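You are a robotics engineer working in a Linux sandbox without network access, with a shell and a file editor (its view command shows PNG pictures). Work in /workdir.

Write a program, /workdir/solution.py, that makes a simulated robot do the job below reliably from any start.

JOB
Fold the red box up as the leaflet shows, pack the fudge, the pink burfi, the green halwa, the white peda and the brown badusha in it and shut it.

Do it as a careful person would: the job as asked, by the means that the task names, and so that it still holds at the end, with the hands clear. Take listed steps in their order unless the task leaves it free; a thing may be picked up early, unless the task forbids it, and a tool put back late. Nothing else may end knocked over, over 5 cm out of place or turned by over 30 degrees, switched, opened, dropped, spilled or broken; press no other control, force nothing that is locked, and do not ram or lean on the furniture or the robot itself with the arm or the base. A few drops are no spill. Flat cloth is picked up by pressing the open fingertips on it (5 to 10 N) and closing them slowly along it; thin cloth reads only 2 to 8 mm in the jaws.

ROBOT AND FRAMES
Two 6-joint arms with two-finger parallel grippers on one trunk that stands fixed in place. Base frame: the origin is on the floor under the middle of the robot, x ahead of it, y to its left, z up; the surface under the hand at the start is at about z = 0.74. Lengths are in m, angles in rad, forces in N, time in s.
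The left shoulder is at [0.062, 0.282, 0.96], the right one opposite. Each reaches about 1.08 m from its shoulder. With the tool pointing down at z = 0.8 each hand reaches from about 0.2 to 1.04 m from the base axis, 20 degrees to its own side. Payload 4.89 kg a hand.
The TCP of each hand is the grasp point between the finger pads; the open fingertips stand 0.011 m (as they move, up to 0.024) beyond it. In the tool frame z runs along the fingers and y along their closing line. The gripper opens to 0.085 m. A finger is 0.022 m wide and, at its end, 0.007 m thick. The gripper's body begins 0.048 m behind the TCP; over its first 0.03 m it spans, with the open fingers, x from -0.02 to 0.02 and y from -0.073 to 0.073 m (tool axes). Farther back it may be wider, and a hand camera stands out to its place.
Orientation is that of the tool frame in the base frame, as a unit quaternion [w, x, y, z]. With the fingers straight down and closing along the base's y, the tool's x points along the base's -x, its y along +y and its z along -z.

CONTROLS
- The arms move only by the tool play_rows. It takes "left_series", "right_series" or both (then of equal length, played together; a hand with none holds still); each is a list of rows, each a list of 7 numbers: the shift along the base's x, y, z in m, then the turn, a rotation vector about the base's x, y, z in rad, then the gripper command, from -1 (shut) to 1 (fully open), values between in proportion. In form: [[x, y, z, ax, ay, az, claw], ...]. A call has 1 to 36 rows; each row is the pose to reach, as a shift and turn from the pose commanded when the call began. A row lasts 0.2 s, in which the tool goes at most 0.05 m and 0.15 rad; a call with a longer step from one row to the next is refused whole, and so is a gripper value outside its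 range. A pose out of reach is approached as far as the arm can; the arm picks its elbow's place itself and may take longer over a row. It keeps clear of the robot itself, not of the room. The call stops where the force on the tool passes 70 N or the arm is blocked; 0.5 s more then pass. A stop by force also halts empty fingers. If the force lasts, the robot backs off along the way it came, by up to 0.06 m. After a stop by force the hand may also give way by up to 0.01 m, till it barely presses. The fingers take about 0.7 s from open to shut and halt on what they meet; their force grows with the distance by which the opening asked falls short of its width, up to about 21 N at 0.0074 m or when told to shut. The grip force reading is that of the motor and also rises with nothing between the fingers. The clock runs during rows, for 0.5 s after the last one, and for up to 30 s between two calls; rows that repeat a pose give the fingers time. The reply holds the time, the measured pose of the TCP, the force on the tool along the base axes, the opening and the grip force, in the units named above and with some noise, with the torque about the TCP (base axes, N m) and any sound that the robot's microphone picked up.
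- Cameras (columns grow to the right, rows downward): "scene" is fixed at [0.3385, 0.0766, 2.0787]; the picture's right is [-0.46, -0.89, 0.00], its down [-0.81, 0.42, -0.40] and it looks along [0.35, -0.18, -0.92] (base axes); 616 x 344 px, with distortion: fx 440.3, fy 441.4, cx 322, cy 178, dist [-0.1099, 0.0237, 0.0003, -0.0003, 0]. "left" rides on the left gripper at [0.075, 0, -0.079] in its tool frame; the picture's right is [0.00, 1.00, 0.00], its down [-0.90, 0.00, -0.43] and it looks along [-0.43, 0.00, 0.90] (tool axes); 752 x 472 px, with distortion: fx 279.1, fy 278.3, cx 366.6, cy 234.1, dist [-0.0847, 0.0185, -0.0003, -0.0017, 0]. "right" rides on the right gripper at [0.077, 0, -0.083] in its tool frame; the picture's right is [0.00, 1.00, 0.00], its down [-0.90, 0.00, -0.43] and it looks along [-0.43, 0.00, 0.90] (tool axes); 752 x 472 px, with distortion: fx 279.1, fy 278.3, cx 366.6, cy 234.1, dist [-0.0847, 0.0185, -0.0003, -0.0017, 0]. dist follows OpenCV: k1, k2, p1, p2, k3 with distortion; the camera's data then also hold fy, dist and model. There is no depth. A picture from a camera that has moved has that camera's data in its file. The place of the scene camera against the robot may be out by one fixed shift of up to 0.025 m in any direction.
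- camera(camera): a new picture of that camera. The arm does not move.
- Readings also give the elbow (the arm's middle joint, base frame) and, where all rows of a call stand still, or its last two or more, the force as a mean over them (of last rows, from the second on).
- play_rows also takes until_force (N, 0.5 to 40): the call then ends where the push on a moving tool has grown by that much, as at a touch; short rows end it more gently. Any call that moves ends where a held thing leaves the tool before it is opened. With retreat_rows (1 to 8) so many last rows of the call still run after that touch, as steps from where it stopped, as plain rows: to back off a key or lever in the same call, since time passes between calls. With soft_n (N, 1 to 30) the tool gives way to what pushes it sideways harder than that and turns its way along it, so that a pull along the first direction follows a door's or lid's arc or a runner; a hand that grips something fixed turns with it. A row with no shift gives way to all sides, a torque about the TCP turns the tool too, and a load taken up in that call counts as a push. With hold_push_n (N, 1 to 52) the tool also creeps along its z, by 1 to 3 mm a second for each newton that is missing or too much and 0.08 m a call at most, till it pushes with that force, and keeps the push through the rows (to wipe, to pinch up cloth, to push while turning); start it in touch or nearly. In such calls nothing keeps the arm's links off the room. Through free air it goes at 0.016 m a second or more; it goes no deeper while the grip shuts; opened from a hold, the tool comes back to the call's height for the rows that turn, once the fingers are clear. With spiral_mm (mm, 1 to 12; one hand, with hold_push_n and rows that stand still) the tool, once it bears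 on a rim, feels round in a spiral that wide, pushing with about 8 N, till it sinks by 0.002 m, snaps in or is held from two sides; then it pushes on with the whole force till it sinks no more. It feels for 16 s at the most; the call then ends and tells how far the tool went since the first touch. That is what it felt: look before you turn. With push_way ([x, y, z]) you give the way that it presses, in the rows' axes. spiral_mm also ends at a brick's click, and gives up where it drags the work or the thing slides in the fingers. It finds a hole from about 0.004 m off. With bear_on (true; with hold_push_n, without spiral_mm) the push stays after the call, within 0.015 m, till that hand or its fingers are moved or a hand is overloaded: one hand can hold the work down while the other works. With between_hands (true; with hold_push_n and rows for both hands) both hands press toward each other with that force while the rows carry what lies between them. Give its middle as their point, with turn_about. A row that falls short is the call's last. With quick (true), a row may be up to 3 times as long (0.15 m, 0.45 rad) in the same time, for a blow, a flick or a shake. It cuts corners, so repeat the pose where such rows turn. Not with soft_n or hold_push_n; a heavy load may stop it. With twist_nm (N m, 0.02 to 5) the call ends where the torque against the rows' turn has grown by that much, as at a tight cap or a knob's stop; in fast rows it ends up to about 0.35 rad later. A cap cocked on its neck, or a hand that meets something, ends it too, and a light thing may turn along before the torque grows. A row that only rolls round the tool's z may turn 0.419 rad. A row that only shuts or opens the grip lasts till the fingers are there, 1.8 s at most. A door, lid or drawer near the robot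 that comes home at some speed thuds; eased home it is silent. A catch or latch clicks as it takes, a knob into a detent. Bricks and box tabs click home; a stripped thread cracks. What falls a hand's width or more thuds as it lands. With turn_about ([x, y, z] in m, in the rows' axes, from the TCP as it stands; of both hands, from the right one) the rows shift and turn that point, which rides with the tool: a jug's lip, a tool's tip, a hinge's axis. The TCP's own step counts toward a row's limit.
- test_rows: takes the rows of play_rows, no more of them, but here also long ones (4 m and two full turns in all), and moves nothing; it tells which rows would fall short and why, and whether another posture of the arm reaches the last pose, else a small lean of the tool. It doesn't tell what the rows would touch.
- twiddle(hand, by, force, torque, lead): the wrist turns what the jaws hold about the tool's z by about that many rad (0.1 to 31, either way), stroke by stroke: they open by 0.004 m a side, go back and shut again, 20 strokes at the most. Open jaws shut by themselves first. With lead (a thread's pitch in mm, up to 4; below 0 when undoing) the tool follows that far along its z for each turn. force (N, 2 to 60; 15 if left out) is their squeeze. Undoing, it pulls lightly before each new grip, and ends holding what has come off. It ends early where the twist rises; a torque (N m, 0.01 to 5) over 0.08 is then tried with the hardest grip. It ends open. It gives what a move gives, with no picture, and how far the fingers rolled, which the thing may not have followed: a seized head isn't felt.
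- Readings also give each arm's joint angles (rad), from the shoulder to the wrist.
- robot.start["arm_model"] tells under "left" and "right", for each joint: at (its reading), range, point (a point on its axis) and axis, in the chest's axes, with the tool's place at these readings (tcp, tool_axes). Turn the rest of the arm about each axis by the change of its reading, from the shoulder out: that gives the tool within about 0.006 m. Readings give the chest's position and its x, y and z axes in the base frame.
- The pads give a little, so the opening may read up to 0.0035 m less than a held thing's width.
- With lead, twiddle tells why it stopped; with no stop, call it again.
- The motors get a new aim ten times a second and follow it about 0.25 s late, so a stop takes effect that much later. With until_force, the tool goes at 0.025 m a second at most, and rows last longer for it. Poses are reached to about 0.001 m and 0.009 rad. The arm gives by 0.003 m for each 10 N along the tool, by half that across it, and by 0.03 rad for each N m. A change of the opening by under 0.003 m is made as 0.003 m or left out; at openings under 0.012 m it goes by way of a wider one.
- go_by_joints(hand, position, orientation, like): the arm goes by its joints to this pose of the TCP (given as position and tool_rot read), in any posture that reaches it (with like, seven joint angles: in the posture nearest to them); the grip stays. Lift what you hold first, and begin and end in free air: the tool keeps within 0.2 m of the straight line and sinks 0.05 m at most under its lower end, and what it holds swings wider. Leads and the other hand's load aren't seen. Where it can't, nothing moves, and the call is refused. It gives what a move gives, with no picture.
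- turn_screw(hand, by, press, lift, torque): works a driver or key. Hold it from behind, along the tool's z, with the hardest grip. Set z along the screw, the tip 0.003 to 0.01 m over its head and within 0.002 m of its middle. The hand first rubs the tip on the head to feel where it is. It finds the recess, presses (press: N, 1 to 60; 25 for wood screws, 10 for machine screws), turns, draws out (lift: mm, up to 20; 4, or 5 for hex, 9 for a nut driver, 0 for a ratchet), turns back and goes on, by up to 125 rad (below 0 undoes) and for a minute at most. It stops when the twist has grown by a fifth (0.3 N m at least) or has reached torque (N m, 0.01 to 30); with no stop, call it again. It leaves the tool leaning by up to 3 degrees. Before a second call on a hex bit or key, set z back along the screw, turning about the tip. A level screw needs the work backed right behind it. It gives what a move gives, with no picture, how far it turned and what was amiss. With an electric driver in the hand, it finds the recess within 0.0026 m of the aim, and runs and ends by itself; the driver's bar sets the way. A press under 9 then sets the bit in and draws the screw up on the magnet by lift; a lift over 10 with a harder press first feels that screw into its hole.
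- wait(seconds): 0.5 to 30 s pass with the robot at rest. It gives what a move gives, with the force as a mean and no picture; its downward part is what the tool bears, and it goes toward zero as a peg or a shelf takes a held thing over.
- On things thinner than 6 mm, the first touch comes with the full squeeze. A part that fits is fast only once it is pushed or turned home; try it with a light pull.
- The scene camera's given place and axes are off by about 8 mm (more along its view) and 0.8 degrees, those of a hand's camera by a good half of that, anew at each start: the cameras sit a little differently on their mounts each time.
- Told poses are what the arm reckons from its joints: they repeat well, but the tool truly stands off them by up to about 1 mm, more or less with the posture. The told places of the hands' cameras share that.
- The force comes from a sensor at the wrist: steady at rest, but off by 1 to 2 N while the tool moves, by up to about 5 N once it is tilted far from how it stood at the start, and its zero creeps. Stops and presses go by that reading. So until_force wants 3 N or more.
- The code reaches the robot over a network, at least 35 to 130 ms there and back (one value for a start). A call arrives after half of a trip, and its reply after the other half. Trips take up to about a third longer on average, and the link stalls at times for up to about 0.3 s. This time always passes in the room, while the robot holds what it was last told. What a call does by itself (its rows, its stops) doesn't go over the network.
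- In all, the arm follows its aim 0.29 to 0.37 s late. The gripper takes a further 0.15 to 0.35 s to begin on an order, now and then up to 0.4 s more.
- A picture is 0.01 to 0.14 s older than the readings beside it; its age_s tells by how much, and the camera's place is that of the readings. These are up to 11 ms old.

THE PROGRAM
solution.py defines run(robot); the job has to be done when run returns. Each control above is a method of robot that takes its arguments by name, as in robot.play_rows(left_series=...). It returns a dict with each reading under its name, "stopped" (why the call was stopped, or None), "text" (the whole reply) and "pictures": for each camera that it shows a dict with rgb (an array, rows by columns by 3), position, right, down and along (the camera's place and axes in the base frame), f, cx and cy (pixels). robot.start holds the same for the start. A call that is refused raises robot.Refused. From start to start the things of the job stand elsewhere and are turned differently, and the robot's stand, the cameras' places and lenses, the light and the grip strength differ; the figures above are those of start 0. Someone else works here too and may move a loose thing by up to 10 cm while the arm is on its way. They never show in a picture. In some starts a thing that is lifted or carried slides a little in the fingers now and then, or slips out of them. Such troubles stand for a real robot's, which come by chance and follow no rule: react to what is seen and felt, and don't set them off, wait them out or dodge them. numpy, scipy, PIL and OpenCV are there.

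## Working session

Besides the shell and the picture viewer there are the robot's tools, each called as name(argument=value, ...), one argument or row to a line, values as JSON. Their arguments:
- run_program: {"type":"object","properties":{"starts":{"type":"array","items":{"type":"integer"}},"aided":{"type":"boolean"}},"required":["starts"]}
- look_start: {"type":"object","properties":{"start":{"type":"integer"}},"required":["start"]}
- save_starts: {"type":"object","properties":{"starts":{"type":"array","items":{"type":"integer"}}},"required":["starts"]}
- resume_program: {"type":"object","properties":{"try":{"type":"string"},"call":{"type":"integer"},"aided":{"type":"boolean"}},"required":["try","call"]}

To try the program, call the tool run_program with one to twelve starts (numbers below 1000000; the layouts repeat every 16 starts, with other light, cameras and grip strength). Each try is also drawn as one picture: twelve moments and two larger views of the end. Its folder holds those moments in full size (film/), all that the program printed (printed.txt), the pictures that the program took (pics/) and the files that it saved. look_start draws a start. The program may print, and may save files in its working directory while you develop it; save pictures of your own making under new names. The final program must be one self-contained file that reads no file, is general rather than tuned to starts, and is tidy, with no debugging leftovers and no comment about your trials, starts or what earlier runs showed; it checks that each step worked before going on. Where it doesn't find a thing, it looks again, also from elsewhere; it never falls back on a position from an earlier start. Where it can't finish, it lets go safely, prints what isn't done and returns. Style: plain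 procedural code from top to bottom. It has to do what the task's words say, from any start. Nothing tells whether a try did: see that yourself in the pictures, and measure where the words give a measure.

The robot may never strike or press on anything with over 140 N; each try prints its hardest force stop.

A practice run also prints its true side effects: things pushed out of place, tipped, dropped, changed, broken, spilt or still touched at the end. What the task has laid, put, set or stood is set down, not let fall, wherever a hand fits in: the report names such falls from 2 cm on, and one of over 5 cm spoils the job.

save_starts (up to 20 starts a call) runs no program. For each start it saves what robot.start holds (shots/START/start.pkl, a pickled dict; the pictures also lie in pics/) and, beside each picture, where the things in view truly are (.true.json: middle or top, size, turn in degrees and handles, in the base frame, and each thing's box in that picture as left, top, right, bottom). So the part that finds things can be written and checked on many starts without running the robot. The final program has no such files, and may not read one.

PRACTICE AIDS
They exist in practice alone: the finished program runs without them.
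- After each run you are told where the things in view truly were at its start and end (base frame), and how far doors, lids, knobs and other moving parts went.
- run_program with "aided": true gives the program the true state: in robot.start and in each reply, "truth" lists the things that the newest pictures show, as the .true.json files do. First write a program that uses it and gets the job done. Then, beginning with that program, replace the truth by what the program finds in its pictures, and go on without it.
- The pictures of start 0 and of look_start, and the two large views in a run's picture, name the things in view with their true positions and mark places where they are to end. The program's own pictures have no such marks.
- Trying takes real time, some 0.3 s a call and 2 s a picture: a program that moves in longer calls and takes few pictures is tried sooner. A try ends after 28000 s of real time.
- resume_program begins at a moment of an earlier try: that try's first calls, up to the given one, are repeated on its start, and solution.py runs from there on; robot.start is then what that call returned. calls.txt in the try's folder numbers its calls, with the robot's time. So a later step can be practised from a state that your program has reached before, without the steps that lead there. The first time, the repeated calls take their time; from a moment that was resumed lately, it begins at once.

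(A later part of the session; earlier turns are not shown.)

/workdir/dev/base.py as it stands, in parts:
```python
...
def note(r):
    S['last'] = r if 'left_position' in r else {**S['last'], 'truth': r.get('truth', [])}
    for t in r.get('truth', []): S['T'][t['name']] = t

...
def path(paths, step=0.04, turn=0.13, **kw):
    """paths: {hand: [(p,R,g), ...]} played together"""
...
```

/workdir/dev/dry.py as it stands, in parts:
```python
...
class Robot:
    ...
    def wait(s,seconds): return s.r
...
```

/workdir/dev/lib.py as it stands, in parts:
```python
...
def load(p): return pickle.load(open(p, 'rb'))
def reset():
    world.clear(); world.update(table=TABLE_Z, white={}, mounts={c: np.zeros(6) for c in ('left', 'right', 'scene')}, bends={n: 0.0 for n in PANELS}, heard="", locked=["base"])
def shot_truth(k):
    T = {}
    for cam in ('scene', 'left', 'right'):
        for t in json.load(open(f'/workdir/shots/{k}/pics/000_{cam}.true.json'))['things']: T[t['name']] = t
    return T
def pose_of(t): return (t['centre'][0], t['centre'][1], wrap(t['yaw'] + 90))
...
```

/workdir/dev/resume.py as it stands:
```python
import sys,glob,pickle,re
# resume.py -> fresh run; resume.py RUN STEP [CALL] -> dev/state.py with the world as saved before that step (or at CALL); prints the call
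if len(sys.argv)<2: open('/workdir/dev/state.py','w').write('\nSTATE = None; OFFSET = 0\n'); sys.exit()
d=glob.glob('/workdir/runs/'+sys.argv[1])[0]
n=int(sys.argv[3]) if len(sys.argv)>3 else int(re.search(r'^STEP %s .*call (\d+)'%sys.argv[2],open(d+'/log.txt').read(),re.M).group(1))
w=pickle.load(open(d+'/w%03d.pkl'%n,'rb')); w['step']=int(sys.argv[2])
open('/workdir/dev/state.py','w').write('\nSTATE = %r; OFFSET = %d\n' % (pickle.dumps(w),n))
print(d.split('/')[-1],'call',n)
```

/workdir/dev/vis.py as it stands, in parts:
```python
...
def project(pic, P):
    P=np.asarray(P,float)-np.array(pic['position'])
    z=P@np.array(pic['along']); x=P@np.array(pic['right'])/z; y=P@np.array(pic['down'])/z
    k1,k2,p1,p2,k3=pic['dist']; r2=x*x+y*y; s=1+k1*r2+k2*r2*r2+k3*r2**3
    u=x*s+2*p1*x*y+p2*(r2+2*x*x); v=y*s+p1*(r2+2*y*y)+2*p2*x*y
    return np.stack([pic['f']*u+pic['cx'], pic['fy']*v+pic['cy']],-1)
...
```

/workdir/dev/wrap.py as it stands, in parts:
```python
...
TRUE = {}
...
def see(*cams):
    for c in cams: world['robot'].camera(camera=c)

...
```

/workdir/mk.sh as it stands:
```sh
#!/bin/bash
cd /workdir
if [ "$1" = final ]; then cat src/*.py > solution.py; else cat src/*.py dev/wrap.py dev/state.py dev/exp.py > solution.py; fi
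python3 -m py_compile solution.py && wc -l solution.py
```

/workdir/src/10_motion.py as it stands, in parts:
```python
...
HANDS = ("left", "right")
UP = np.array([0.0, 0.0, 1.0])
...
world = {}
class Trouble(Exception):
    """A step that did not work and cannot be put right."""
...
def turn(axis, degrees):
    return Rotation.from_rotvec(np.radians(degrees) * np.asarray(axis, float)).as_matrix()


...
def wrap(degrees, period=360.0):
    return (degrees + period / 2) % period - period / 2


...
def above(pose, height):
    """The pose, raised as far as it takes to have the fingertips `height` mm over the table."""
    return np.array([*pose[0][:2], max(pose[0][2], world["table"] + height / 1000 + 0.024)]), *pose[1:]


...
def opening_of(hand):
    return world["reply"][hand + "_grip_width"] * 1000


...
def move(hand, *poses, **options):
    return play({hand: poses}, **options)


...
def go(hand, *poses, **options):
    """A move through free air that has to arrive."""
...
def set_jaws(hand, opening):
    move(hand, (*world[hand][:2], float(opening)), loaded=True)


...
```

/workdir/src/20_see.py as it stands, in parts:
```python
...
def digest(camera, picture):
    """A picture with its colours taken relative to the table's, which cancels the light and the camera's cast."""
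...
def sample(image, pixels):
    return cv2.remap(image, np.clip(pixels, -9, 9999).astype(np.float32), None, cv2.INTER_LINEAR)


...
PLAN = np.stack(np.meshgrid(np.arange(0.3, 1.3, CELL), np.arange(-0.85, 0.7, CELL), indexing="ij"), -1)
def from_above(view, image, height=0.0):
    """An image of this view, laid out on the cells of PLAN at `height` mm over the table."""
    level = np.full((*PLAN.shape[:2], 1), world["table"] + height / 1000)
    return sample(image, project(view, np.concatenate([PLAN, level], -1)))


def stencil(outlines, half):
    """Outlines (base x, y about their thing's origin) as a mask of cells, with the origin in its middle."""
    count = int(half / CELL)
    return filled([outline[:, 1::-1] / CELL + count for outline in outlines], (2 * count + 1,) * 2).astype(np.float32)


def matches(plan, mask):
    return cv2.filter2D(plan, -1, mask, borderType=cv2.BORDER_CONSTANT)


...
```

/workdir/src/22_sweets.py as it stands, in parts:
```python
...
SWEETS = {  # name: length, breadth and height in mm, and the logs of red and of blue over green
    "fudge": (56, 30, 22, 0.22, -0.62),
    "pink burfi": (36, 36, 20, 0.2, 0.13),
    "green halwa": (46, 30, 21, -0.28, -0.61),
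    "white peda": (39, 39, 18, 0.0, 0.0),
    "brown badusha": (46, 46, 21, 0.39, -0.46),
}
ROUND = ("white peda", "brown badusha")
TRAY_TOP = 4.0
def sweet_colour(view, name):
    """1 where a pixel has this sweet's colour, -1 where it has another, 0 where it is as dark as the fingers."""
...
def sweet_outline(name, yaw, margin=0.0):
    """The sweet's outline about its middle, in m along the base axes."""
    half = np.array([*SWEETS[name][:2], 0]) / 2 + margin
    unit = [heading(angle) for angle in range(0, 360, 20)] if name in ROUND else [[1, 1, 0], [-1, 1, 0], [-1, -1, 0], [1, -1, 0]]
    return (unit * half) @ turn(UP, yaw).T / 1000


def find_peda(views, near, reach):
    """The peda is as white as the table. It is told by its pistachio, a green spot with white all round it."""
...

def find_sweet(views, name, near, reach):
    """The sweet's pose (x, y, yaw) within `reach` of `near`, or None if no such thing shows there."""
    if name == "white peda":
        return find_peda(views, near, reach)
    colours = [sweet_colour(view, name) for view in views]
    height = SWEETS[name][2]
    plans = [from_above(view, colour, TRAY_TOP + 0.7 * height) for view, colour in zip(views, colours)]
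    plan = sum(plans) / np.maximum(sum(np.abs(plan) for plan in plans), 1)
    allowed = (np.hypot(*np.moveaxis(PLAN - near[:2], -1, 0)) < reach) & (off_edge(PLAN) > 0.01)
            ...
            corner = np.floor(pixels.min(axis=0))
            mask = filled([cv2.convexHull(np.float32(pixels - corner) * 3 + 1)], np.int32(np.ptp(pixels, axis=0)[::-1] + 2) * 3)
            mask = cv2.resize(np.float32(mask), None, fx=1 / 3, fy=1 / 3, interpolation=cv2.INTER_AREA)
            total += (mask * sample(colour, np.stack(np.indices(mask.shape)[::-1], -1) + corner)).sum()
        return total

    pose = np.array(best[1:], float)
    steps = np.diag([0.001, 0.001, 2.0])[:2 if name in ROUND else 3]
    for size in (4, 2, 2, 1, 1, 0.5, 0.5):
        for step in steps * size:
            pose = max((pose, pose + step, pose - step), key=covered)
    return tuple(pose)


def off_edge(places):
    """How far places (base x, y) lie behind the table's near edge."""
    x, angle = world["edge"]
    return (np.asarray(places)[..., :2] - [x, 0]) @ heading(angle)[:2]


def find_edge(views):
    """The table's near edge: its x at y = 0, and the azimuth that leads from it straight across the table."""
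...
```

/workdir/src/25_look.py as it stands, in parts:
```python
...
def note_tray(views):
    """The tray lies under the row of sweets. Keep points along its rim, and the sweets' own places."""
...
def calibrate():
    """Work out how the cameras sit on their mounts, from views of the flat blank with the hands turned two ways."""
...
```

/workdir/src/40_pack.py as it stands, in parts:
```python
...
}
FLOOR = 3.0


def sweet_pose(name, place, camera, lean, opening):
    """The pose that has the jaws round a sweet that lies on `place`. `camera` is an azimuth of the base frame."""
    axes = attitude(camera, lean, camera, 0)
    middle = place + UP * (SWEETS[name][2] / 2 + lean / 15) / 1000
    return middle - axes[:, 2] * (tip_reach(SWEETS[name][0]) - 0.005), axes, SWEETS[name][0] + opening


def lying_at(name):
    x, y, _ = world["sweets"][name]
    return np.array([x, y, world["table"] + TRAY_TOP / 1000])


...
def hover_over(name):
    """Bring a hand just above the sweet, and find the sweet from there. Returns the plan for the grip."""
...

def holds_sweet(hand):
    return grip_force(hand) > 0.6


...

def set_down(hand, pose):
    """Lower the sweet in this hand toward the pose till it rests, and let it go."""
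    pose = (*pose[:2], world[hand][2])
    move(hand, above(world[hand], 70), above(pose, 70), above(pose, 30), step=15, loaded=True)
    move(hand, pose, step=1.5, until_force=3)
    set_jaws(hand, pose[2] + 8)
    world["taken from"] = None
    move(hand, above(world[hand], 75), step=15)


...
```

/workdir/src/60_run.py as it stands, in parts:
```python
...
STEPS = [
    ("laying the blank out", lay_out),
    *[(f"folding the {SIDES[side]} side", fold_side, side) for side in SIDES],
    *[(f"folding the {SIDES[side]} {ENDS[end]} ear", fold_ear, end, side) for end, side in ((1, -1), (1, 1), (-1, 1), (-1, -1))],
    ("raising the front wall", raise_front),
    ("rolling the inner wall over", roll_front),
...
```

```bash
cd /workdir && python3 - <<'E'
import re
s=open('src/40_pack.py').read()
a=s.index('def holds_sweet'); b=s.index('def set_down')
s=s[:a]+'''def squeeze(hand):
    """The grip force, as the mean of three readings at rest."""
    return np.mean([world["robot"].wait(seconds=0.5)[hand + "_finger_force"] for _ in range(3)])


def holds_sweet(hand):
    return squeeze(hand) > 0.3


def grip_lightly(hand, name):
    """Close on the sweet again and again, each time by little more than 1 mm under the width felt the time before.

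    That sets it straight between the pads, and holds it without a dent.
    """
    length = SWEETS[name][0]
    width = length + 2
    for tries in range(8):
        asked = width - 1.15
        set_jaws(hand, asked + 5)
        set_jaws(hand, asked)
        newtons = squeeze(hand)
        width = max(length, opening_of(hand) + GIVE.get(name, 0) * newtons)
        if newtons > 0.55 and width - asked > 0.8 and asked < length - 0.8 + 0.5 * max(0, tries - 4):
            return
    raise Trouble(f"the fingers have missed the {name}")


'''+s[b:]
s=s.replace('FLOOR = 3.0\n','FLOOR = 3.0\nGIVE = {"fudge": 0.5}  # mm for each newton of grip\n')
open('src/40_pack.py','w').write(s)
s=open('src/22_sweets.py').read()
s=s.replace('(39, 39, 18,','(38.4, 38.4, 18,').replace('(46, 46, 21,','(45.5, 45.5, 21,').replace("(4, 2, 2, 1, 1, 0.5, 0.5)","(4, 2, 2, 1, 1, 0.5, 0.5, 0.25)")
open('src/22_sweets.py','w').write(s)
E
cat > dev/exp.py <<'E'

LAST = 99
def patch(): pass
_squeeze = squeeze; SQ = []
def squeeze(hand):
    f = _squeeze(hand); SQ.append('%.1f>%.1f/%.1f' % (world[hand][2], opening_of(hand), f)); return f
def probe():
    calibrate()
    for name, offs in (('fudge', (0, 0, 1.5, -1.5, 3, -3, 5, 0)), ('green halwa', (0, 5)), ('pink burfi', (0, -6)), ('white peda', (0, 20)), ('brown badusha', (0, 20))):
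      for off in offs:
        hand, camera, lean = hover_over(name)
        t = TRUE[name]; line = 'note %s l%d e%.1f o%.1f ' % (name[-5:], lean, wrap(world['sweets'][name][2] - t['yaw'], 90), off); SQ.clear()
        grip = sweet_pose(name, lying_at(name), camera + off, lean, 12)
        go(hand, above(grip, 58))
        move(hand, grip, step=5, until_force=4)
        try: grip_lightly(hand, name)
        except Trouble: line += 'MISS '
        p, A, o = world[hand]; u = p + UP * 0.012; SQ.append('|')
        s = move(hand, (u, A, o), *[(u + UP * 0.04, A, o), (u, A, o)] * 2, step=20, loaded=True)
        world['reply'] = world['robot'].wait(seconds=8); squeeze(hand); see(hand)
        line += ' '.join(SQ) + ' z%.3f t%.0f %s' % (TRUE[name]['centre'][2], TRUE[name]['tilt'], 'LEFT' if s else '')
        move(hand, (p, A, o), step=3, until_force=3); set_jaws(hand, o + 8)
        note(line)
    move(hand, above(world[hand], 90)); raise Done
STEPS[0] = ('probe', probe)
E
python3 dev/resume.py && ./mk.sh
```

```text
1539 solution.py
```

run_program(
  starts=[19,8],
  aided=true,
)

```text
start 19: the program ran to its end; ended at 963 s after 690 calls; force stops 0; side effects: none; picture: runs/053_start19/film.png
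truly, at the start (base frame, m): red box middle [0.792, -0.128, 0.741], turned -160.0 degrees; fudge middle [0.74, 0.254, 0.755], turned -111.0 degrees; red box inside top [0.793, -0.13, 0.743], turned -160.0 degrees; pink burfi middle [0.794, 0.237, 0.754], turned -118.0 degrees; green halwa middle [0.843, 0.208, 0.754], turned -112.0 degrees; white peda middle [0.896, 0.191, 0.753], turned -114.0 degrees; brown badusha middle [0.945, 0.163, 0.754], turned -114.0 degrees; red box right side middle [0.696, -0.163, 0.741], turned to -0.0 degrees (shut 90.0, open 0.0); red box right front ear middle [0.659, -0.062, 0.741], turned to -0.0 degrees (shut 90.0, open 0.0); red box right back ear middle [0.733, -0.263, 0.741], turned to 0.0 degrees (shut 90.0, open 0.0); red box front wall middle [0.755, -0.027, 0.741], turned to -0.0 degrees (shut 90.0, open 0.0); red box wall top middle [0.745, 0.0, 0.741], turned to -0.0 degrees (shut 90.0, open 0.0); red box back wall middle [0.829, -0.229, 0.741], turned to -0.0 degrees (shut 90.0, open 0.0); red box inner wall middle [0.735, 0.027, 0.741], turned to 0.0 degrees (shut 90.0, open 0.0); red box right lid wing middle [0.779, -0.359, 0.741], turned to 0.0 degrees (shut 90.0, open 0.0); steel sweet tray middle [0.845, 0.211, 0.745], turned -114.0 degrees
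truly, at the end (base frame, m): red box middle [0.792, -0.128, 0.741], turned -160.0 degrees; fudge middle [0.739, 0.254, 0.755], turned -112.0 degrees; red box inside top [0.793, -0.13, 0.743], turned -160.0 degrees; pink burfi middle [0.8, 0.237, 0.754], turned -127.0 degrees; green halwa middle [0.849, 0.209, 0.754], turned -113.0 degrees; white peda middle [0.903, 0.191, 0.753], turned -115.0 degrees; brown badusha middle [0.95, 0.161, 0.754], turned -115.0 degrees; steel sweet tray middle [0.851, 0.211, 0.745], turned -115.0 degrees; red box left front ear middle [0.851, 0.008, 0.741], turned to -0.0 degrees (shut 90.0, open 0.0); red box lid flap middle [0.898, -0.416, 0.741], turned to 0.0 degrees (shut 90.0, open 0.0); red box inner wall middle [0.735, 0.027, 0.741], turned to 0.0 degrees (shut 90.0, open 0.0); red box lid middle [0.864, -0.324, 0.741], turned to 0.0 degrees (shut 90.0, open 0.0); red box wall top middle [0.745, 0.0, 0.741], turned to -0.0 degrees (shut 90.0, open 0.0); red box right lid wing middle [0.779, -0.359, 0.741], turned to 0.0 degrees (shut 90.0, open 0.0); red box left side middle [0.888, -0.093, 0.741], turned to -0.0 degrees (shut 90.0, open 0.0); red box front wall middle [0.755, -0.027, 0.741], turned to -0.0 degrees (shut 90.0, open 0.0)
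truly, parts that move: red box right side turns from 90 (shut) to 0 (open) degrees: -0 at the start, -0 to -0 on the way, -0 at the end; red box right front ear turns from 90 (shut) to 0 (open) degrees: -0 at the start, -0 to -0 on the way, -0 at the end; red box right back ear turns from 90 (shut) to 0 (open) degrees: 0 at the start, 0 to 0 on the way, 0 at the end; red box front wall turns from 90 (shut) to 0 (open) degrees: -0 at the start, -0 to -0 on the way, -0 at the end; red box wall top turns from 90 (shut) to 0 (open) degrees: -0 at the start, -0 to -0 on the way, -0 at the end; red box back wall turns from 90 (shut) to 0 (open) degrees: -0 at the start, -0 to -0 on the way, -0 at the end; red box inner wall turns from 90 (shut) to 0 (open) degrees: 0 at the start, 0 to 0 on the way, 0 at the end; red box right lid wing turns from 90 (shut) to 0 (open) degrees: 0 at the start, 0 to 0 on the way, 0 at the end

start 8: the program ran to its end; ended at 840 s after 603 calls; force stops 0; side effects: none; picture: runs/053_start8/film.png
truly, at the start (base frame, m): red box middle [0.656, -0.122, 0.741], turned 161.0 degrees; fudge middle [0.68, 0.396, 0.755], turned -152.0 degrees; red box inside top [0.656, -0.123, 0.743], turned 161.0 degrees; pink burfi middle [0.709, 0.347, 0.754], turned -159.0 degrees; green halwa middle [0.727, 0.294, 0.754], turned -153.0 degrees; white peda middle [0.755, 0.246, 0.753], turned -155.0 degrees; brown badusha middle [0.773, 0.192, 0.754], turned -155.0 degrees; red box right side middle [0.56, -0.088, 0.741], turned to -0.0 degrees (shut 90.0, open 0.0); steel sweet tray middle [0.73, 0.294, 0.745], turned -155.0 degrees; red box back wall middle [0.621, -0.223, 0.741], turned to -0.0 degrees (shut 90.0,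 open 0.0); red box right back ear middle [0.525, -0.189, 0.741], turned to 0.0 degrees (shut 90.0, open 0.0); red box front wall middle [0.692, -0.02, 0.741], turned to -0.0 degrees (shut 90.0, open 0.0); red box right front ear middle [0.596, 0.014, 0.741], turned to -0.0 degrees (shut 90.0, open 0.0); red box left side middle [0.753, -0.156, 0.741], turned to -0.0 degrees (shut 90.0, open 0.0); red box wall top middle [0.702, 0.007, 0.741], turned to -0.0 degrees (shut 90.0, open 0.0); red box inner wall middle [0.711, 0.034, 0.741], turned to 0.0 degrees (shut 90.0, open 0.0)
truly, at the end (base frame, m): red box middle [0.656, -0.122, 0.741], turned 161.0 degrees; red box inside top [0.656, -0.123, 0.743], turned 161.0 degrees; pink burfi middle [0.707, 0.347, 0.754], turned -165.0 degrees; green halwa middle [0.725, 0.293, 0.754], turned -153.0 degrees; white peda middle [0.754, 0.244, 0.753], turned -156.0 degrees; brown badusha middle [0.772, 0.19, 0.754], turned -156.0 degrees; steel sweet tray middle [0.73, 0.294, 0.745], turned -155.0 degrees; red box inner wall middle [0.711, 0.034, 0.741], turned to 0.0 degrees (shut 90.0, open 0.0); red box wall top middle [0.702, 0.007, 0.741], turned to -0.0 degrees (shut 90.0, open 0.0); red box front wall middle [0.692, -0.02, 0.741], turned to -0.0 degrees (shut 90.0, open 0.0); red box lid flap middle [0.555, -0.411, 0.741], turned to 0.0 degrees (shut 90.0, open 0.0); red box left front ear middle [0.788, -0.054, 0.741], turned to -0.0 degrees (shut 90.0, open 0.0); red box right front ear middle [0.596, 0.014, 0.741], turned to -0.0 degrees (shut 90.0, open 0.0); red box lid middle [0.587, -0.319, 0.741], turned to 0.0 degrees (shut 90.0, open 0.0); red box right lid wing middle [0.499, -0.292, 0.741], turned to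 0.0 degrees (shut 90.0, open 0.0); red box left lid wing middle [0.672, -0.353, 0.741], turned to 0.0 degrees (shut 90.0, open 0.0)
truly, parts that move: red box right side turns from 90 (shut) to 0 (open) degrees: -0 at the start, -0 to -0 on the way, -0 at the end; red box back wall turns from 90 (shut) to 0 (open) degrees: -0 at the start, -0 to -0 on the way, -0 at the end; red box right back ear turns from 90 (shut) to 0 (open) degrees: 0 at the start, 0 to 0 on the way, 0 at the end; red box front wall turns from 90 (shut) to 0 (open) degrees: -0 at the start, -0 to -0 on the way, -0 at the end; red box right front ear turns from 90 (shut) to 0 (open) degrees: -0 at the start, -0 to -0 on the way, -0 at the end; red box left side turns from 90 (shut) to 0 (open) degrees: -0 at the start, -0 to -0 on the way, -0 at the end; red box wall top turns from 90 (shut) to 0 (open) degrees: -0 at the start, -0 to -0 on the way, -0 at the end; red box inner wall turns from 90 (shut) to 0 (open) degrees: 0 at the start, 0 to 0 on the way, 0 at the end
```

```bash
cd /workdir && for s in 19 8; do grep -E "^note|!!" runs/053_start$s/log.txt | cut -c6-220; done
```

```text
fudge l6 e0.0 o0.0 56.9>57.2/0.0 56.1>56.4/0.0 55.3>55.6/0.9 54.9>56.0/1.1 | 54.9>56.0/0.9 z0.766 t0 
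fudge l6 e-0.5 o0.0 56.9>56.8/0.1 55.7>56.0/1.0 55.4>56.0/0.3 55.0>55.2/1.1 | 55.0>55.2/1.0 z0.767 t0 
fudge l6 e26.5 o1.5 MISS 56.9>59.6/6.1 61.5>62.0/0.5 61.1>61.6/1.2 61.1>60.8/0.2 59.8>60.0/0.2 58.9>59.2/0.8 58.4>58.8/2.0 58.6>59.2/1.0 | 58.6>58.8/0.5 z0.766 t0 
fudge l6 e-1.0 o-1.5 MISS 56.9>56.8/0.1 55.7>56.0/0.1 54.9>54.8/0.1 54.9>54.8/0.1 54.9>54.8/0.0 54.9>54.8/0.1 54.9>54.8/0.0 54.9>54.8/0.0 | 54.9>54.8/0.0 z0.755 t0 
fudge l6 e-1.0 o3.0 MISS 56.9>56.8/0.1 55.7>56.0/0.0 54.9>54.8/0.1 54.9>54.8/0.1 54.9>54.8/0.0 54.9>54.8/0.1 54.9>54.8/0.0 54.9>54.8/0.1 | 54.9>54.8/0.1 z0.755 t0 
fudge l6 e25.5 o-3.0 56.9>57.6/1.9 57.4>58.0/1.2 57.4>57.6/0.1 56.5>56.8/0.1 55.7>56.0/1.0 55.3>56.0/0.8 | 55.3>56.0/1.0 z0.766 t0 
fudge l6 e-4.0 o5.0 MISS 56.9>57.2/0.1 56.1>56.0/0.0 54.9>55.2/0.1 54.9>55.2/0.1 54.9>55.2/0.1 54.9>55.2/0.0 54.9>55.2/0.0 54.9>55.2/0.1 | 54.9>55.2/0.0 z0.755 t0 
fudge l6 e-32.0 o0.0 MISS 56.9>58.8/4.5 59.9>60.8/1.0 60.2>60.8/1.8 60.6>61.2/1.1 60.6>61.2/1.0 60.6>61.6/0.5 60.7>61.2/1.7 60.9>61.2/0.4 | 60.9>61.2/0.5 z0.766 t0 
halwa l0 e-1.0 o0.0 46.9>47.2/0.1 46.0>46.4/0.5 45.2>46.4/2.2 45.2>46.4/2.9 45.2>46.4/3.4 45.2>46.4/3.3 | 45.2>46.4/3.4 z0.767 t0 
halwa l0 e-0.5 o5.0 46.9>47.6/1.0 46.5>47.6/2.5 46.5>47.6/3.3 46.5>47.6/3.1 46.5>47.6/3.0 46.5>47.6/3.5 46.5>47.6/0.9 46.5>47.6/2.5 | 46.5>47.6/2.1 z0.767 t0 
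burfi l15 e-0.5 o0.0 36.9>37.2/0.1 36.0>36.4/0.5 35.2>36.0/1.9 34.9>36.0/2.9 | 34.9>36.0/3.0 z0.766 t0 
burfi l15 e-0.5 o-6.0 36.9>36.8/0.5 35.6>36.0/0.6 34.9>36.0/2.5 | 34.9>36.0/2.4 z0.766 t0 
 peda l0 e25.0 o0.0 39.2>39.6/0.1 38.5>38.8/0.1 37.7>38.4/1.9 37.2>38.4/3.1 | 37.2>38.4/3.0 z0.765 t0 
 peda l0 e25.0 o20.0 39.2>39.2/0.0 38.0>38.8/1.2 37.7>38.8/2.5 37.7>38.8/3.4 37.7>38.8/3.0 37.7>38.8/3.3 | 37.7>38.8/3.3 z0.765 t0 
dusha l15 e25.0 o0.0 46.4>46.4/0.1 45.2>45.2/0.1 44.4>45.2/2.2 | 44.4>45.2/2.5 z0.766 t0 
dusha l15 e25.0 o20.0 46.4>46.0/0.1 44.9>45.6/0.6 44.5>45.6/2.5 | 44.5>45.6/2.8 z0.766 t0 
fudge l0 e-1.0 o0.0 56.9>57.3/0.1 56.2>56.0/0.0 54.9>55.5/1.3 | 54.9>55.5/0.9 z0.767 t0 
fudge l0 e1.0 o0.0 56.9>57.3/0.0 56.2>56.5/0.1 55.4>55.5/0.6 54.9>55.3/1.7 | 54.9>55.3/1.1 z0.767 t0 
fudge l0 e0.0 o1.5 56.9>56.8/0.1 55.7>56.0/0.5 55.1>55.5/1.3 | 55.1>55.5/0.9 z0.766 t0 
fudge l0 e0.0 o-1.5 56.9>57.3/0.0 56.2>56.5/0.4 55.6>55.5/1.0 54.9>55.3/1.5 | 54.9>55.3/1.5 z0.767 t0 
fudge l0 e0.0 o3.0 56.9>56.8/0.0 55.7>56.5/0.8 55.7>56.5/0.8 55.7>56.8/0.6 55.9>56.8/0.6 56.0>56.0/0.7 55.2>55.5/1.6 | 55.2>55.5/1.3 z0.766 t0 
fudge l0 e0.5 o-3.0 56.9>57.3/0.0 56.1>56.5/0.9 55.8>56.0/1.3 55.5>56.5/0.8 55.8>56.5/0.5 55.6>56.0/1.6 | 55.6>56.0/1.1 z0.766 t0 
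fudge l0 e0.0 o5.0 56.9>57.3/0.8 56.5>57.3/0.8 56.6>57.3/0.6 56.4>56.8/1.0 56.2>56.8/1.0 56.2>57.3/0.6 56.4>57.3/0.6 56.4>57.3/0.6 | 56.4>57.3/0.1 z0.755 t0 
fudge l0 e-1.0 o0.0 56.9>57.3/0.1 56.2>56.0/0.0 54.9>55.5/1.2 | 54.9>55.5/1.0 z0.767 t0 
halwa l0 e-3.0 o0.0 46.9>47.3/0.0 46.2>46.7/1.0 45.5>46.7/2.6 45.5>46.7/3.6 45.5>46.7/3.6 45.5>46.7/4.0 | 45.5>46.7/3.6 z0.766 t0 
halwa l0 e-0.5 o5.0 46.9>47.5/0.9 46.4>47.5/3.1 46.4>47.5/3.7 46.4>47.5/3.8 46.4>47.5/3.6 46.4>47.5/3.7 46.4>47.5/3.8 46.4>47.5/3.6 | 46.4>47.5/3.7 z0.766 t0 
burfi l0 e0.0 o0.0 36.9>36.7/0.0 35.6>36.0/0.3 34.9>36.0/3.2 | 34.9>36.0/3.2 z0.767 t0 
burfi l0 e0.0 o-6.0 36.9>36.7/0.4 35.6>36.0/0.4 34.9>36.0/2.9 | 34.9>36.0/3.1 z0.766 t0 
 peda l0 e-25.0 o0.0 39.2>39.5/0.1 38.4>38.7/0.3 37.5>38.7/2.6 | 37.5>38.7/2.7 z0.765 t0 
 peda l0 e-24.0 o20.0 39.2>39.5/0.0 38.4>38.7/1.0 37.5>38.7/3.1 | 37.5>38.7/2.8 z0.765 t0 
dusha l0 e-25.0 o0.0 46.4>46.5/0.1 45.4>46.0/1.0 44.9>46.0/3.0 44.9>46.0/1.1 44.9>46.0/2.6 44.9>46.0/1.1 | 44.9>46.0/0.7 z0.766 t0 
dusha l0 e-24.0 o20.0 46.4>46.7/0.1 45.5>46.0/0.5 44.9>46.0/2.5 44.9>46.0/0.8 44.9>46.0/2.9 44.9>46.0/1.1 | 44.9>46.0/1.1 z0.766 t0 
```

```bash
cd /workdir && grep -n -B1 "SWEET fudge" runs/053_start19/log.txt | grep -v "^--" | cut -c1-120; cat > v/sw.py <<'E'
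exec(open('/workdir/dev/lib.py').read())
# sw.py RUN name n.. : crops of the hand and scene pictures used by find_sweets (world saved at call n)
d=glob.glob('/workdir/runs/'+sys.argv[1])[0]; name=sys.argv[2]; rows=[]
for n in map(int,sys.argv[3:]):
    world.clear(); world.update(load(d+'/w%03d.pkl'%n)); row=[]
    for k in (n-1,n):
        c=load(d+'/c%03d.pkl'%k); cam='scene' if c['pic']['rgb'].shape[1]<700 else min(HANDS,key=lambda h:np.linalg.norm(world[h][0]-c['pic']['position']))
        v=digest(cam,c['pic']); p=world['sweets'][name]; foot=sweet_outline(name,p[2])+[p[0],p[1],.744]
        px=project(v,foot+UP*SWEETS[name][2]/1000); m=px.mean(0); h=25 if cam=='scene' else 100; s=150/h
        M=np.array([[s,0,150-m[0]*s],[0,s,150-m[1]*s]])
        for im in (np.clip(v['tint'][:,:,::-1]*200,0,255).astype(np.uint8), cv2.cvtColor(np.uint8(sweet_colour(v,name)*127+127),cv2.COLOR_GRAY2BGR)):
            o=cv2.warpAffine(im,M,(300,300)); cv2.polylines(o,[np.int32((px-m)*s+150)],True,(255,0,0)); row.append(o)
    rows.append(np.hstack(row))
cv2.imwrite('/workdir/v/a.png',np.vstack(rows))
E
```

```text
2-2 t3 stand_back<stand_back 
3:  SWEET fudge err(4.5 7.5 y-1) at(-372 76 15 t0) burfi err(4.0 8.0 y-4) at(-338 121 14 t0) halwa err(5.0 8.5 y-0) at(-
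10-15 t23 hover_over<probe l(-382.2 89.4 66.0) F(0.1 0.1 -0.1) w68.4 g0.1 
11:  SWEET fudge err(0.0 -0.2 y0) at(-377 82 15 t0) 
42-48 t70 hover_over<probe l(-376.2 82.4 66.1) F(0.1 0.2 0.7) w68.8 g0.0 
43:  SWEET fudge err(-0.5 -0.7 y-0) at(-377 82 15 t0) 
74-81 t118 hover_over<probe l(-375.7 81.3 65.9) F(-0.2 -0.0 0.2) w68.4 g0.1 
75:  SWEET fudge err(-6.5 1.0 y26) at(-376 81 15 t0) 
126-134 t191 hover_over<probe l(-379.5 75.6 65.6) F(-0.4 -0.4 0.3) w66.8 g0.0 
127:  SWEET fudge err(-5.7 -5.7 y-7) at(-378 82 15 t0) 
128-137 t194 hover_over<probe l(-374.9 74.4 65.3) F(-0.4 -0.3 1.0) w66.8 g0.2 
129:  SWEET fudge err(1.5 0.8 y-2) at(-378 82 15 t0) 
130-140 t198 hover_over<probe l(-378.4 83.6 65.7) F(0.2 -0.2 0.4) w66.8 g0.2 
131:  SWEET fudge err(0.0 -0.2 y-1) at(-378 82 15 t0) 
182-193 t270 hover_over<probe l(-377.5 82.2 65.5) F(-0.1 -0.7 0.2) w68.0 g0.0 
183:  SWEET fudge err(0.0 -0.2 y-1) at(-378 82 15 t0) 
234-246 t341 hover_over<probe l(-378.1 82.3 65.6) F(-0.1 -0.7 0.7) w68.0 g0.0 
235:  SWEET fudge err(-5.5 0.0 y26) at(-378 82 15 t0) 
276-289 t402 hover_over<probe l(-380.5 76.7 64.8) F(0.2 -0.5 0.7) w68.0 g0.1 
277:  SWEET fudge err(-5.5 -5.5 y-6) at(-379 82 15 t0) 
278-292 t405 hover_over<probe l(-376.7 74.6 65.5) F(-0.2 -0.2 0.4) w68.0 g0.0 
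279:  SWEET fudge err(1.5 0.5 y-4) at(-379 82 15 t0) 
280-295 t409 hover_over<probe l(-379.6 83.6 65.7) F(-0.2 -0.5 0.5) w68.0 g0.1 
281:  SWEET fudge err(-0.5 -1.0 y-4) at(-379 82 15 t0) 
332-348 t480 hover_over<probe l(-378.7 81.1 65.1) F(0.7 -0.9 1.2) w68.0 g0.1 
333:  SWEET fudge err(-3.7 3.5 y-32) at(-379 82 15 t0) 
```

```bash
cd /workdir && python3 v/sw.py 053_start19 fudge 50 83 136 350
```

```text
(no output)
```

View /workdir/v/a.png

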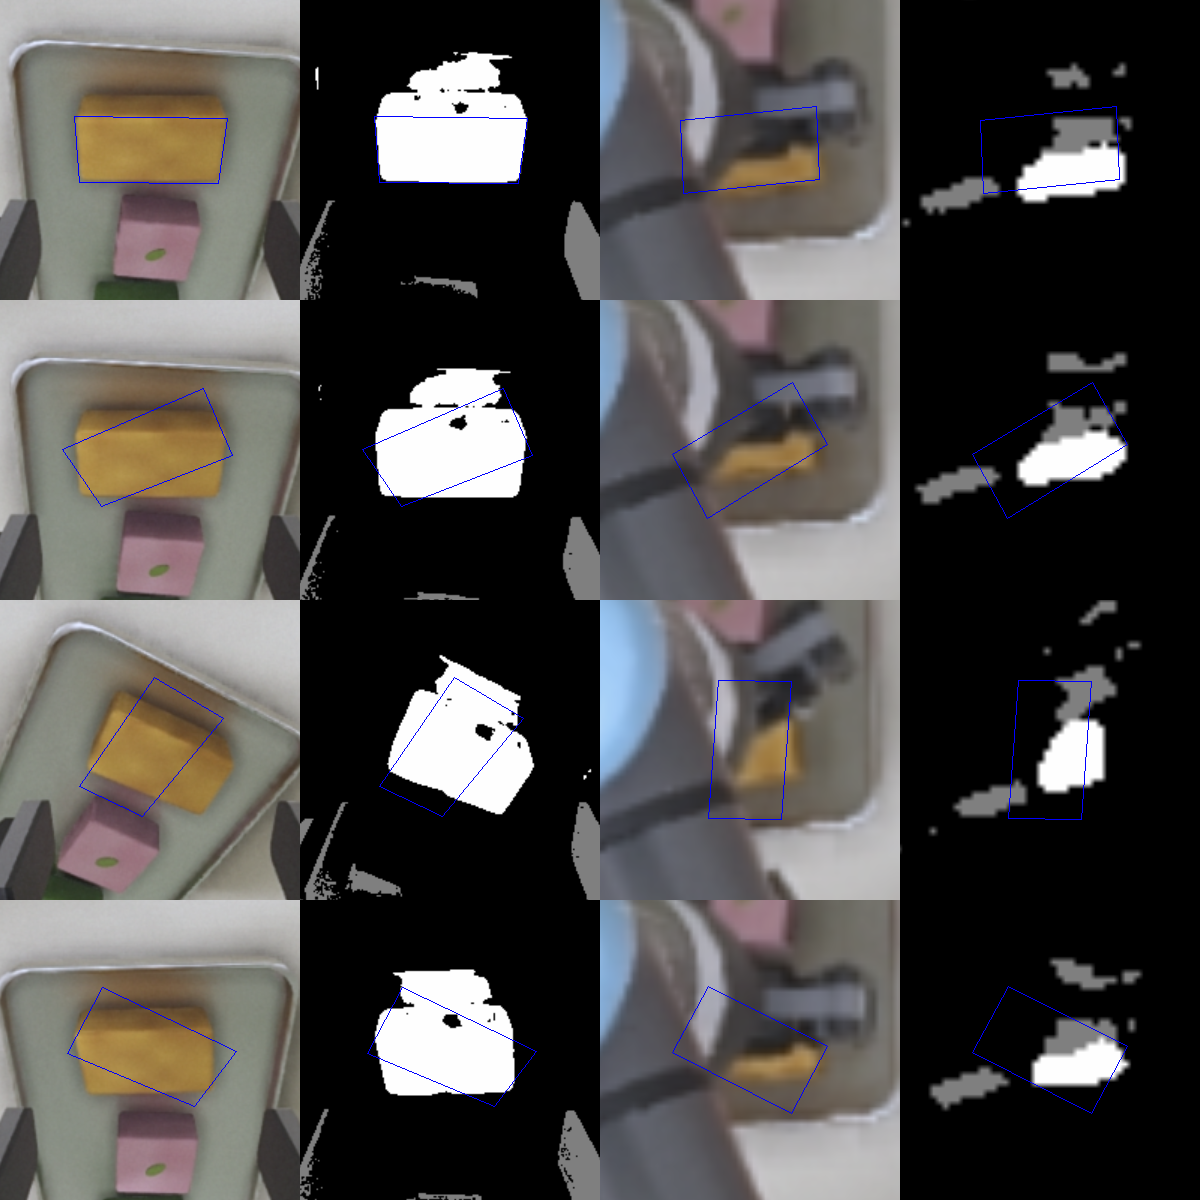

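```bash
cd /workdir && cat > v/mkset.py <<'E'
exec(open('/workdir/dev/lib.py').read())
import re,os
S=[]
for d in sorted(glob.glob('/workdir/runs/04[3-6]_*')+glob.glob('/workdir/runs/05[3-9]_*')+glob.glob('/workdir/runs/0[6-9]*_*')):
    if not os.path.exists(d+'/log.txt'): continue
    L=open(d+'/log.txt').read().split('\n'); last=0
    for l in L:
        m=re.match(r'(\d+) t\d+ (?!.*CAM)',l)
        if m: last=int(m.group(1))
        m=re.match(r'  SWEET +(.*?) (err|NONE)[^a-z]*(y[-\d]+\) at\([^)]*\))? *$',l)
        if not m: continue
        name=[n for n in SWEETS if n.endswith(m.group(1))][0]
        ks=[]
        for k in range(last+1,last+4):
            if os.path.exists(d+'/c%03d.pkl'%k):
                ks.append(k)
                if os.path.exists(d+'/w%03d.pkl'%k): break
        if not ks or not os.path.exists(d+'/w%03d.pkl'%ks[-1]): continue
        w=load(d+'/w%03d.pkl'%ks[-1]); cs=[load(d+'/c%03d.pkl'%k) for k in ks]
        t=[t for c in cs for t in c['truth'] or [] if t['name']==name]
        if not t: continue
        cams=['scene' if c['pic']['rgb'].shape[1]<700 else min(HANDS,key=lambda h:np.linalg.norm(w[h][0]-c['pic']['position'])) for c in cs]
        S.append((d[14:],ks,cams,name,t[0]))
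pickle.dump(S,open('/workdir/v/set.pkl','wb')); print(len(S))
E
cat > v/t13.py <<'E'
exec(open('/workdir/dev/lib.py').read())
from multiprocessing import Pool
cv2.setNumThreads(1)
def one(item):
    d,ks,cams,name,t=item; d='/workdir/runs/'+d
    world.clear(); world.update(load(d+'/w%03d.pkl'%ks[-1]))
    views=[digest(c,load(d+'/c%03d.pkl'%k)['pic']) for c,k in zip(cams,ks)]
    t0=time.process_time(); p=find_sweet(views,name,np.array(t['centre']),0.14 if len(ks)==2 else 0.025)
    if p is None: return (99,99,99,0)
    return ((p[0]-t['centre'][0])*1000,(p[1]-t['centre'][1])*1000,0 if name in ROUND else wrap(p[2]-t['yaw'],90 if 'burfi' in name else 180),time.process_time()-t0)
S=load('/workdir/v/set.pkl'); R=np.array(Pool(4).map(one,S))
for name in SWEETS:
  for n in (2,3):
    i=[k for k,s in enumerate(S) if s[3]==name and len(s[1])==n]; e=np.hypot(*R[i,:2].T); y=np.abs(R[i,2])
    print(name,n,len(i),'pos',np.percentile(e,[50,90,100]),'yaw',np.percentile(y,[50,90,100]),'t%.2f'%R[i,3].mean(),[(S[k][0],S[k][1][-1]) for k,a,b in zip(i,e,y) if n==2 and (a>3.2 or b>2.2) or a>8][:6])
E
python3 v/mkset.py; nproc; python3 v/t13.py
```

```text
2Traceback (most recent call last):
  File "/workdir/v/mkset.py", line 12, in <module>
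    name=[n for n in SWEETS if n.endswith(m.group(1))][0]
         ~~~~~~~~~~~~~~~~~~~~~~~~~~~~~~~~~~~~~~~~~~~~~^^^
IndexError: list index out of range
Traceback (most recent call last):
  File "/workdir/v/t13.py", line 11, in <module>
    S=load('/workdir/v/set.pkl'); R=np.array(Pool(4).map(one,S))
  File "<string>", line 4, in load
FileNotFoundError: [Errno 2] No such file or directory: '/workdir/v/set.pkl'
```

```bash
cd /workdir && sed -i 's/SWEET +(.\*?) (err/SWEET +([a-z ]*?) (err/' v/mkset.py && sed -i 's/Pool(4)/Pool(2)/' v/t13.py && python3 v/mkset.py; python3 v/t13.py
```

```text
127
fudge 2 39 pos [1.12 5.2  8.13] yaw [ 1.  25.7 84. ] t0.17 [('045_start17', 365), ('053_start19', 83), ('053_start19', 136), ('053_start19', 139), ('053_start19', 248), ('053_start19', 291)]
fudge 3 6 pos [1.91 6.17 9.06] yaw [ 3.25  7.5  10.  ] t0.21 [('046_start17', 415)]
pink burfi 2 12 pos [1.9  3.79 7.81] yaw [0.75 2.9  6.5 ] t0.17 [('045_start18', 348), ('046_start17', 419), ('046_start20', 373), ('053_start19', 532)]
pink burfi 3 6 pos [1.25 1.53 1.6 ] yaw [1.  1.5 2. ] t0.21 []
green halwa 2 11 pos [1.25 2.15 2.36] yaw [1.5 3.5 5. ] t0.17 [('045_start16', 412), ('046_start17', 437), ('053_start8', 311)]
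green halwa 3 6 pos [2.8  4.72 5.85] yaw [10.   14.75 15.5 ] t0.22 []
white peda 2 26 pos [ 71.03 140.01 140.01] yaw [49.5 99.  99. ] t0.00 [('045_start16', 459), ('045_start16', 462), ('045_start16', 465), ('045_start16', 468), ('045_start16', 487), ('045_start16', 490)]
white peda 3 6 pos [1.41 2.05 2.69] yaw [0. 0. 0.] t0.00 []
brown badusha 2 10 pos [1.63 2.05 2.5 ] yaw [0. 0. 0.] t0.10 []
brown badusha 3 5 pos [2.25 5.37 6.27] yaw [0. 0. 0.] t0.15 []
```

```bash
cd /workdir && cp src/22_sweets.py v/22_old.py && python3 - <<'E'
s=open('src/22_sweets.py').read()
a=s.index('def find_sweet(views'); b=s.index('def off_edge')
s=s[:a]+'''def fit_top(view, name, pose):
    """The pose, near this one, at which the rim of the sweet's top runs along edges and has its colour within."""
    grid = np.stack(np.meshgrid(*[np.arange(-48, 49) / 1000] * 2, 0, indexing="ij"), -1)[:, :, 0]
    half = np.array(SWEETS[name][:2]) / 2 - 0.5
    beyond = (np.linalg.norm(grid, axis=2) * 1000 - half[0] if name in ROUND
              else (np.abs(grid[..., :2]) * 1000 - half).max(axis=2))
    body = np.float32(np.clip(0.5 - beyond, 0, 1))[16:-16, 16:-16]
    middle = [*pose[:2], world["table"] + (TRAY_TOP + SWEETS[name][2] * (0.5 if name in ROUND else 0.97)) / 1000]
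    shade, colour = np.log(view["tint"] + 0.2), sweet_colour(view, name)

    def best_at(yaw):
        cells = grid @ turn(UP, yaw).T + middle
        pixels = project(view, cells)
        score = 0.3 * matches(sample(colour, pixels), body / body.sum())
        for rim, slope in zip(np.abs(np.gradient(body)), np.gradient(sample(shade, pixels), axis=(0, 1))):
            score += matches(np.sqrt(np.linalg.norm(slope, axis=2)), rim / rim.sum())
        cell = np.unravel_index(np.argmax(score), score.shape)
        return score[cell], *cells[cell][:2], yaw

    rough = max(map(best_at, [0] if name in ROUND else range(0, 180, 3)))
    return max(map(best_at, rough[3] + np.arange(-2.5, 2.6, 0.5)))[1:]


def find_sweet(views, name, near, reach):
    """The sweet's pose (x, y, yaw) within `reach` of `near`, or None if no such thing shows there."""
    if name == "white peda":
        return find_peda(views, near, reach)
    plans = [from_above(view, sweet_colour(view, name), TRAY_TOP + 0.7 * SWEETS[name][2]) for view in views]
    plan = sum(plans) / np.maximum(sum(np.abs(plan) for plan in plans), 1)
    allowed = (np.hypot(*np.moveaxis(PLAN - near[:2], -1, 0)) < reach) & (off_edge(PLAN) > 0.01)
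    best = (-np.inf,)
    for yaw in [0] if name in ROUND else range(0, 180, 15):
        core, body, halo = (stencil([sweet_outline(name, yaw, margin)], 0.06) for margin in (-4, 4, 14))
        score = matches(plan, core / core.sum() - (halo - body) / (halo - body).sum())
        cell = np.unravel_index(np.argmax(np.where(allowed, score, -np.inf)), score.shape)
        best = max(best, (score[cell], cell))
    if best[0] < 0.7:
        return None
    place = [*PLAN[best[1]], world["table"]]
    shown = [(cv2.blur(plan, (7, 7))[best[1]] + 1) ** 3 / np.linalg.norm(view["place"] - place) for view, plan in zip(views, plans)]
    return fit_top(views[np.argmax(shown)], name, place)


'''+s[b:]
open('src/22_sweets.py','w').write(s)
s=open('v/mkset.py').read()
s=s.replace("if not t: continue","if not t or ('045_start16' in d and last>450): continue")
open('v/mkset.py','w').write(s)
E
python3 v/mkset.py; python3 v/t13.py
```

```text
114
fudge 2 39 pos [1.39 2.85 3.51] yaw [0.5 2.1 2.5] t0.48 [('045_start20', 360), ('045_start20', 379), ('053_start19', 142), ('053_start19', 291), ('053_start19', 294), ('053_start19', 297)]
fudge 3 6 pos [1.91 2.72 3.2 ] yaw [0.25 0.5  0.5 ] t0.54 []
pink burfi 2 12 pos [1.29 1.36 1.69] yaw [0.5 1.  1. ] t0.49 []
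pink burfi 3 6 pos [1.13 1.74 2.07] yaw [0.5 0.5 0.5] t0.55 []
green halwa 2 11 pos [1.53 2.31 2.62] yaw [0.5 1.  1. ] t0.49 []
green halwa 3 6 pos [1.4  4.58 6.96] yaw [0.75 2.25 3.  ] t0.55 []
white peda 2 13 pos [0.71 1.87 2.06] yaw [0. 0. 0.] t0.01 []
white peda 3 6 pos [1.41 2.05 2.69] yaw [0. 0. 0.] t0.00 []
brown badusha 2 10 pos [3.   5.45 6.07] yaw [0. 0. 0.] t0.16 [('046_start16', 400), ('046_start17', 491), ('046_start20', 434), ('053_start19', 664)]
brown badusha 3 5 pos [1.36 2.76 3.16] yaw [0. 0. 0.] t0.20 []
```

```bash
cd /workdir && cat > v/t14.py <<'E'
exec(open('/workdir/dev/lib.py').read())
S=[s for s in load('/workdir/v/set.pkl') if s[3]==sys.argv[1] and len(s[1])==2]; ims=[]
for d,ks,cams,name,t in S[::max(1,len(S)//10)][:10]:
    d='/workdir/runs/'+d; world.clear(); world.update(load(d+'/w%03d.pkl'%ks[-1]))
    views=[digest(c,load(d+'/c%03d.pkl'%k)['pic']) for c,k in zip(cams,ks)]; v=views[0]
    p=find_sweet(views,name,np.array(t['centre']),0.14)
    m=project(v,np.array(t['centre'])); s=1.8; M=np.array([[s,0,120-m[0]*s],[0,s,120-m[1]*s]])
    o=cv2.warpAffine(np.clip(v['tint'][:,:,::-1]*220,0,255).astype(np.uint8),M,(240,240))
    z=.744+SWEETS[name][2]/1000*(0.5 if name in ROUND else .97)
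    for q,c in ((p,(255,0,0)),((*t['centre'][:2],t['yaw']),(0,255,0))): cv2.polylines(o,[np.int32((project(v,sweet_outline(name,q[2])+[q[0],q[1],z])-m)*s+120)],True,c)
    e=(np.array([p[0],p[1],0])-[*t['centre'][:2],0])*1000; r=v['axes'][:,0]; print('%.1f %.1f'%(e@r,e@np.cross(UP,r)),end=' | ')
    ims.append(o)
cv2.imwrite('/workdir/v/a.png',np.vstack([np.hstack(ims[:5]),np.hstack(ims[5:10])]))
E
python3 v/t14.py "brown badusha"
```

```text
-0.5 -2.2 | -1.4 -2.4 | -0.6 -5.3 | 0.0 -2.2 | -0.1 -3.5 | 0.5 -6.0 | 0.1 -3.2 | 0.4 -4.1 | -0.7 -0.6 | -0.7 -0.7 | 
```

View /workdir/v/a.png

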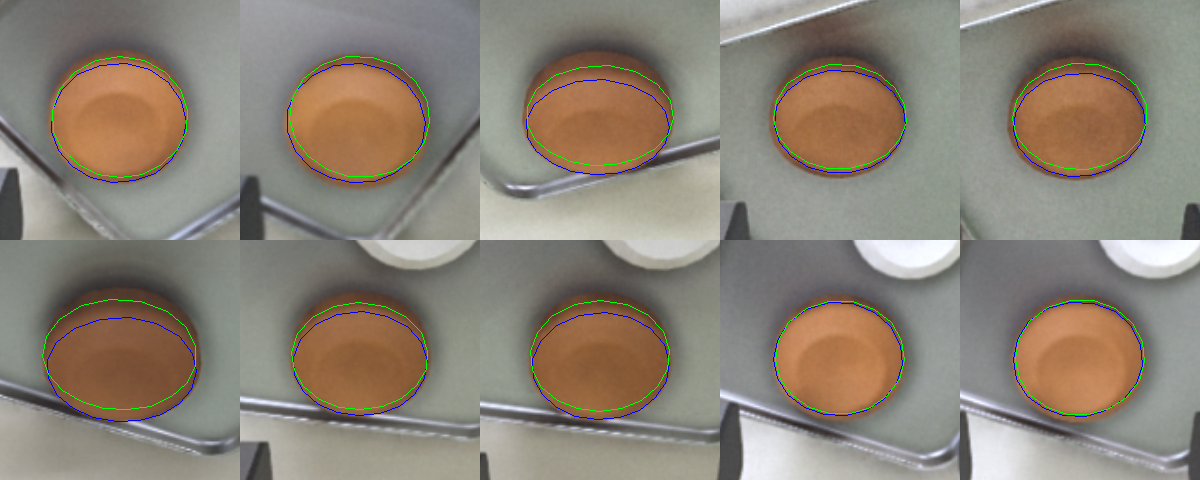

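```bash
cd /workdir && sed -i 's/(0.5 if name in ROUND else 0.97)/(0.72 if name in ROUND else 0.95)/' src/22_sweets.py && sed -i 's/"green halwa": (46, 30/"green halwa": (46.4, 30/' src/22_sweets.py && for n in "brown badusha" fudge "green halwa" "pink burfi"; do python3 v/t14.py "$n"; echo; done; python3 v/t13.py; cat > v/t15.py <<'E'
exec(open('/workdir/dev/lib.py').read())
for k in range(16):
    reset(); s = load(f'/workdir/shots/{k}/start.pkl'); T = shot_truth(k)
    views = [digest(c, s['pictures'][c]) for c in ('left', 'right', 'scene')]
    world['box']=pose_of(T['red box']); world['edge']=find_edge(views); ok=note_tray(views)
    print(k,ok,*['%.0f/%.0f'%(1000*np.hypot(*(np.array(p[:2])-T[n]['centre'][:2])),0 if n in ROUND else wrap(p[2]-T[n]['yaw'],90 if 'burfi' in n else 180)) for n,p in world['sweets'].items()],end=' | ')
E
python3 v/t15.py
```

```text
-0.4 1.0 | -0.9 -1.2 | -0.4 0.9 | -1.2 0.3 | -1.7 -1.0 | 0.1 -0.0 | -0.2 0.9 | -0.1 0.0 | -0.7 0.7 | -0.7 0.7 | 
-0.9 0.7 | -1.8 0.4 | -0.1 0.4 | 2.8 0.6 | -0.9 2.2 | 1.0 0.0 | 0.8 0.6 | -0.8 0.1 | -0.1 0.4 | -1.4 0.7 | 
-1.9 1.8 | 0.3 1.5 | -0.8 1.1 | -1.1 -0.5 | 0.3 1.5 | -1.2 1.4 | 0.5 0.2 | -0.2 -0.2 | 0.1 0.6 | -1.6 1.4 | 
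-1.3 0.3 | -1.2 0.5 | -0.6 1.1 | -1.0 -1.3 | -0.7 -1.5 | -1.2 0.4 | -1.0 -0.1 | 0.5 0.2 | -1.0 0.4 | -0.8 -0.7 | 
fudge 2 39 pos [1.1  2.49 3.51] yaw [0.5 2.  3. ] t0.51 [('045_start20', 379), ('053_start19', 142), ('053_start19', 291), ('053_start19', 294)]
fudge 3 6 pos [1.82 2.24 2.24] yaw [0.25 0.5  0.5 ] t0.55 []
pink burfi 2 12 pos [1.3  1.61 1.69] yaw [0.5 1.  1. ] t0.50 []
pink burfi 3 6 pos [1.04 1.63 2.07] yaw [0.5 0.5 0.5] t0.55 []
green halwa 2 11 pos [1.53 2.15 2.62] yaw [0.5 1.  1.5] t0.49 []
green halwa 3 6 pos [1.32 4.57 6.94] yaw [0.75 2.25 2.5 ] t0.56 []
white peda 2 13 pos [0.71 1.87 2.06] yaw [0. 0. 0.] t0.01 []
white peda 3 6 pos [1.41 2.05 2.69] yaw [0. 0. 0.] t0.00 []
brown badusha 2 10 pos [0.99 1.5  1.96] yaw [0. 0. 0.] t0.16 []
brown badusha 3 5 pos [2.17 2.26 2.28] yaw [0. 0. 0.] t0.21 []
0 True 8/0 7/0 15/-0 16/0 16/0 | 1 True 15/83 15/2 10/-0 11/0 11/0 | 2 True 5/-0 4/-2 5/-1 5/0 5/0 | 3 True 6/0 6/0 6/-0 7/0 28/0 | 4 True 6/0 5/-1 6/-1 53/0 5/0 | 5 True 12/0 11/2 6/84 9/0 7/0 | 6 True 6/2 5/0 3/0 1/0 2/0 | 7 True 3/2 4/-1 5/-0 62/0 5/0 | 8 True 2/-2 2/-0 2/0 2/0 16/0 | 9 True 7/0 8/0 8/3 10/0 31/0 | 10 True 6/-0 4/1 10/-2 10/0 8/0 | 11 True 2/-0 3/1 3/-0 5/0 5/0 | 12 True 7/0 9/0 5/0 7/0 6/0 | 13 True 2/0 2/-0 1/2 1/0 1/0 | 14 True 5/0 5/1 3/0 3/0 2/0 | 15 True 12/-1 7/-2 8/-2 8/0 8/0 | 
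```

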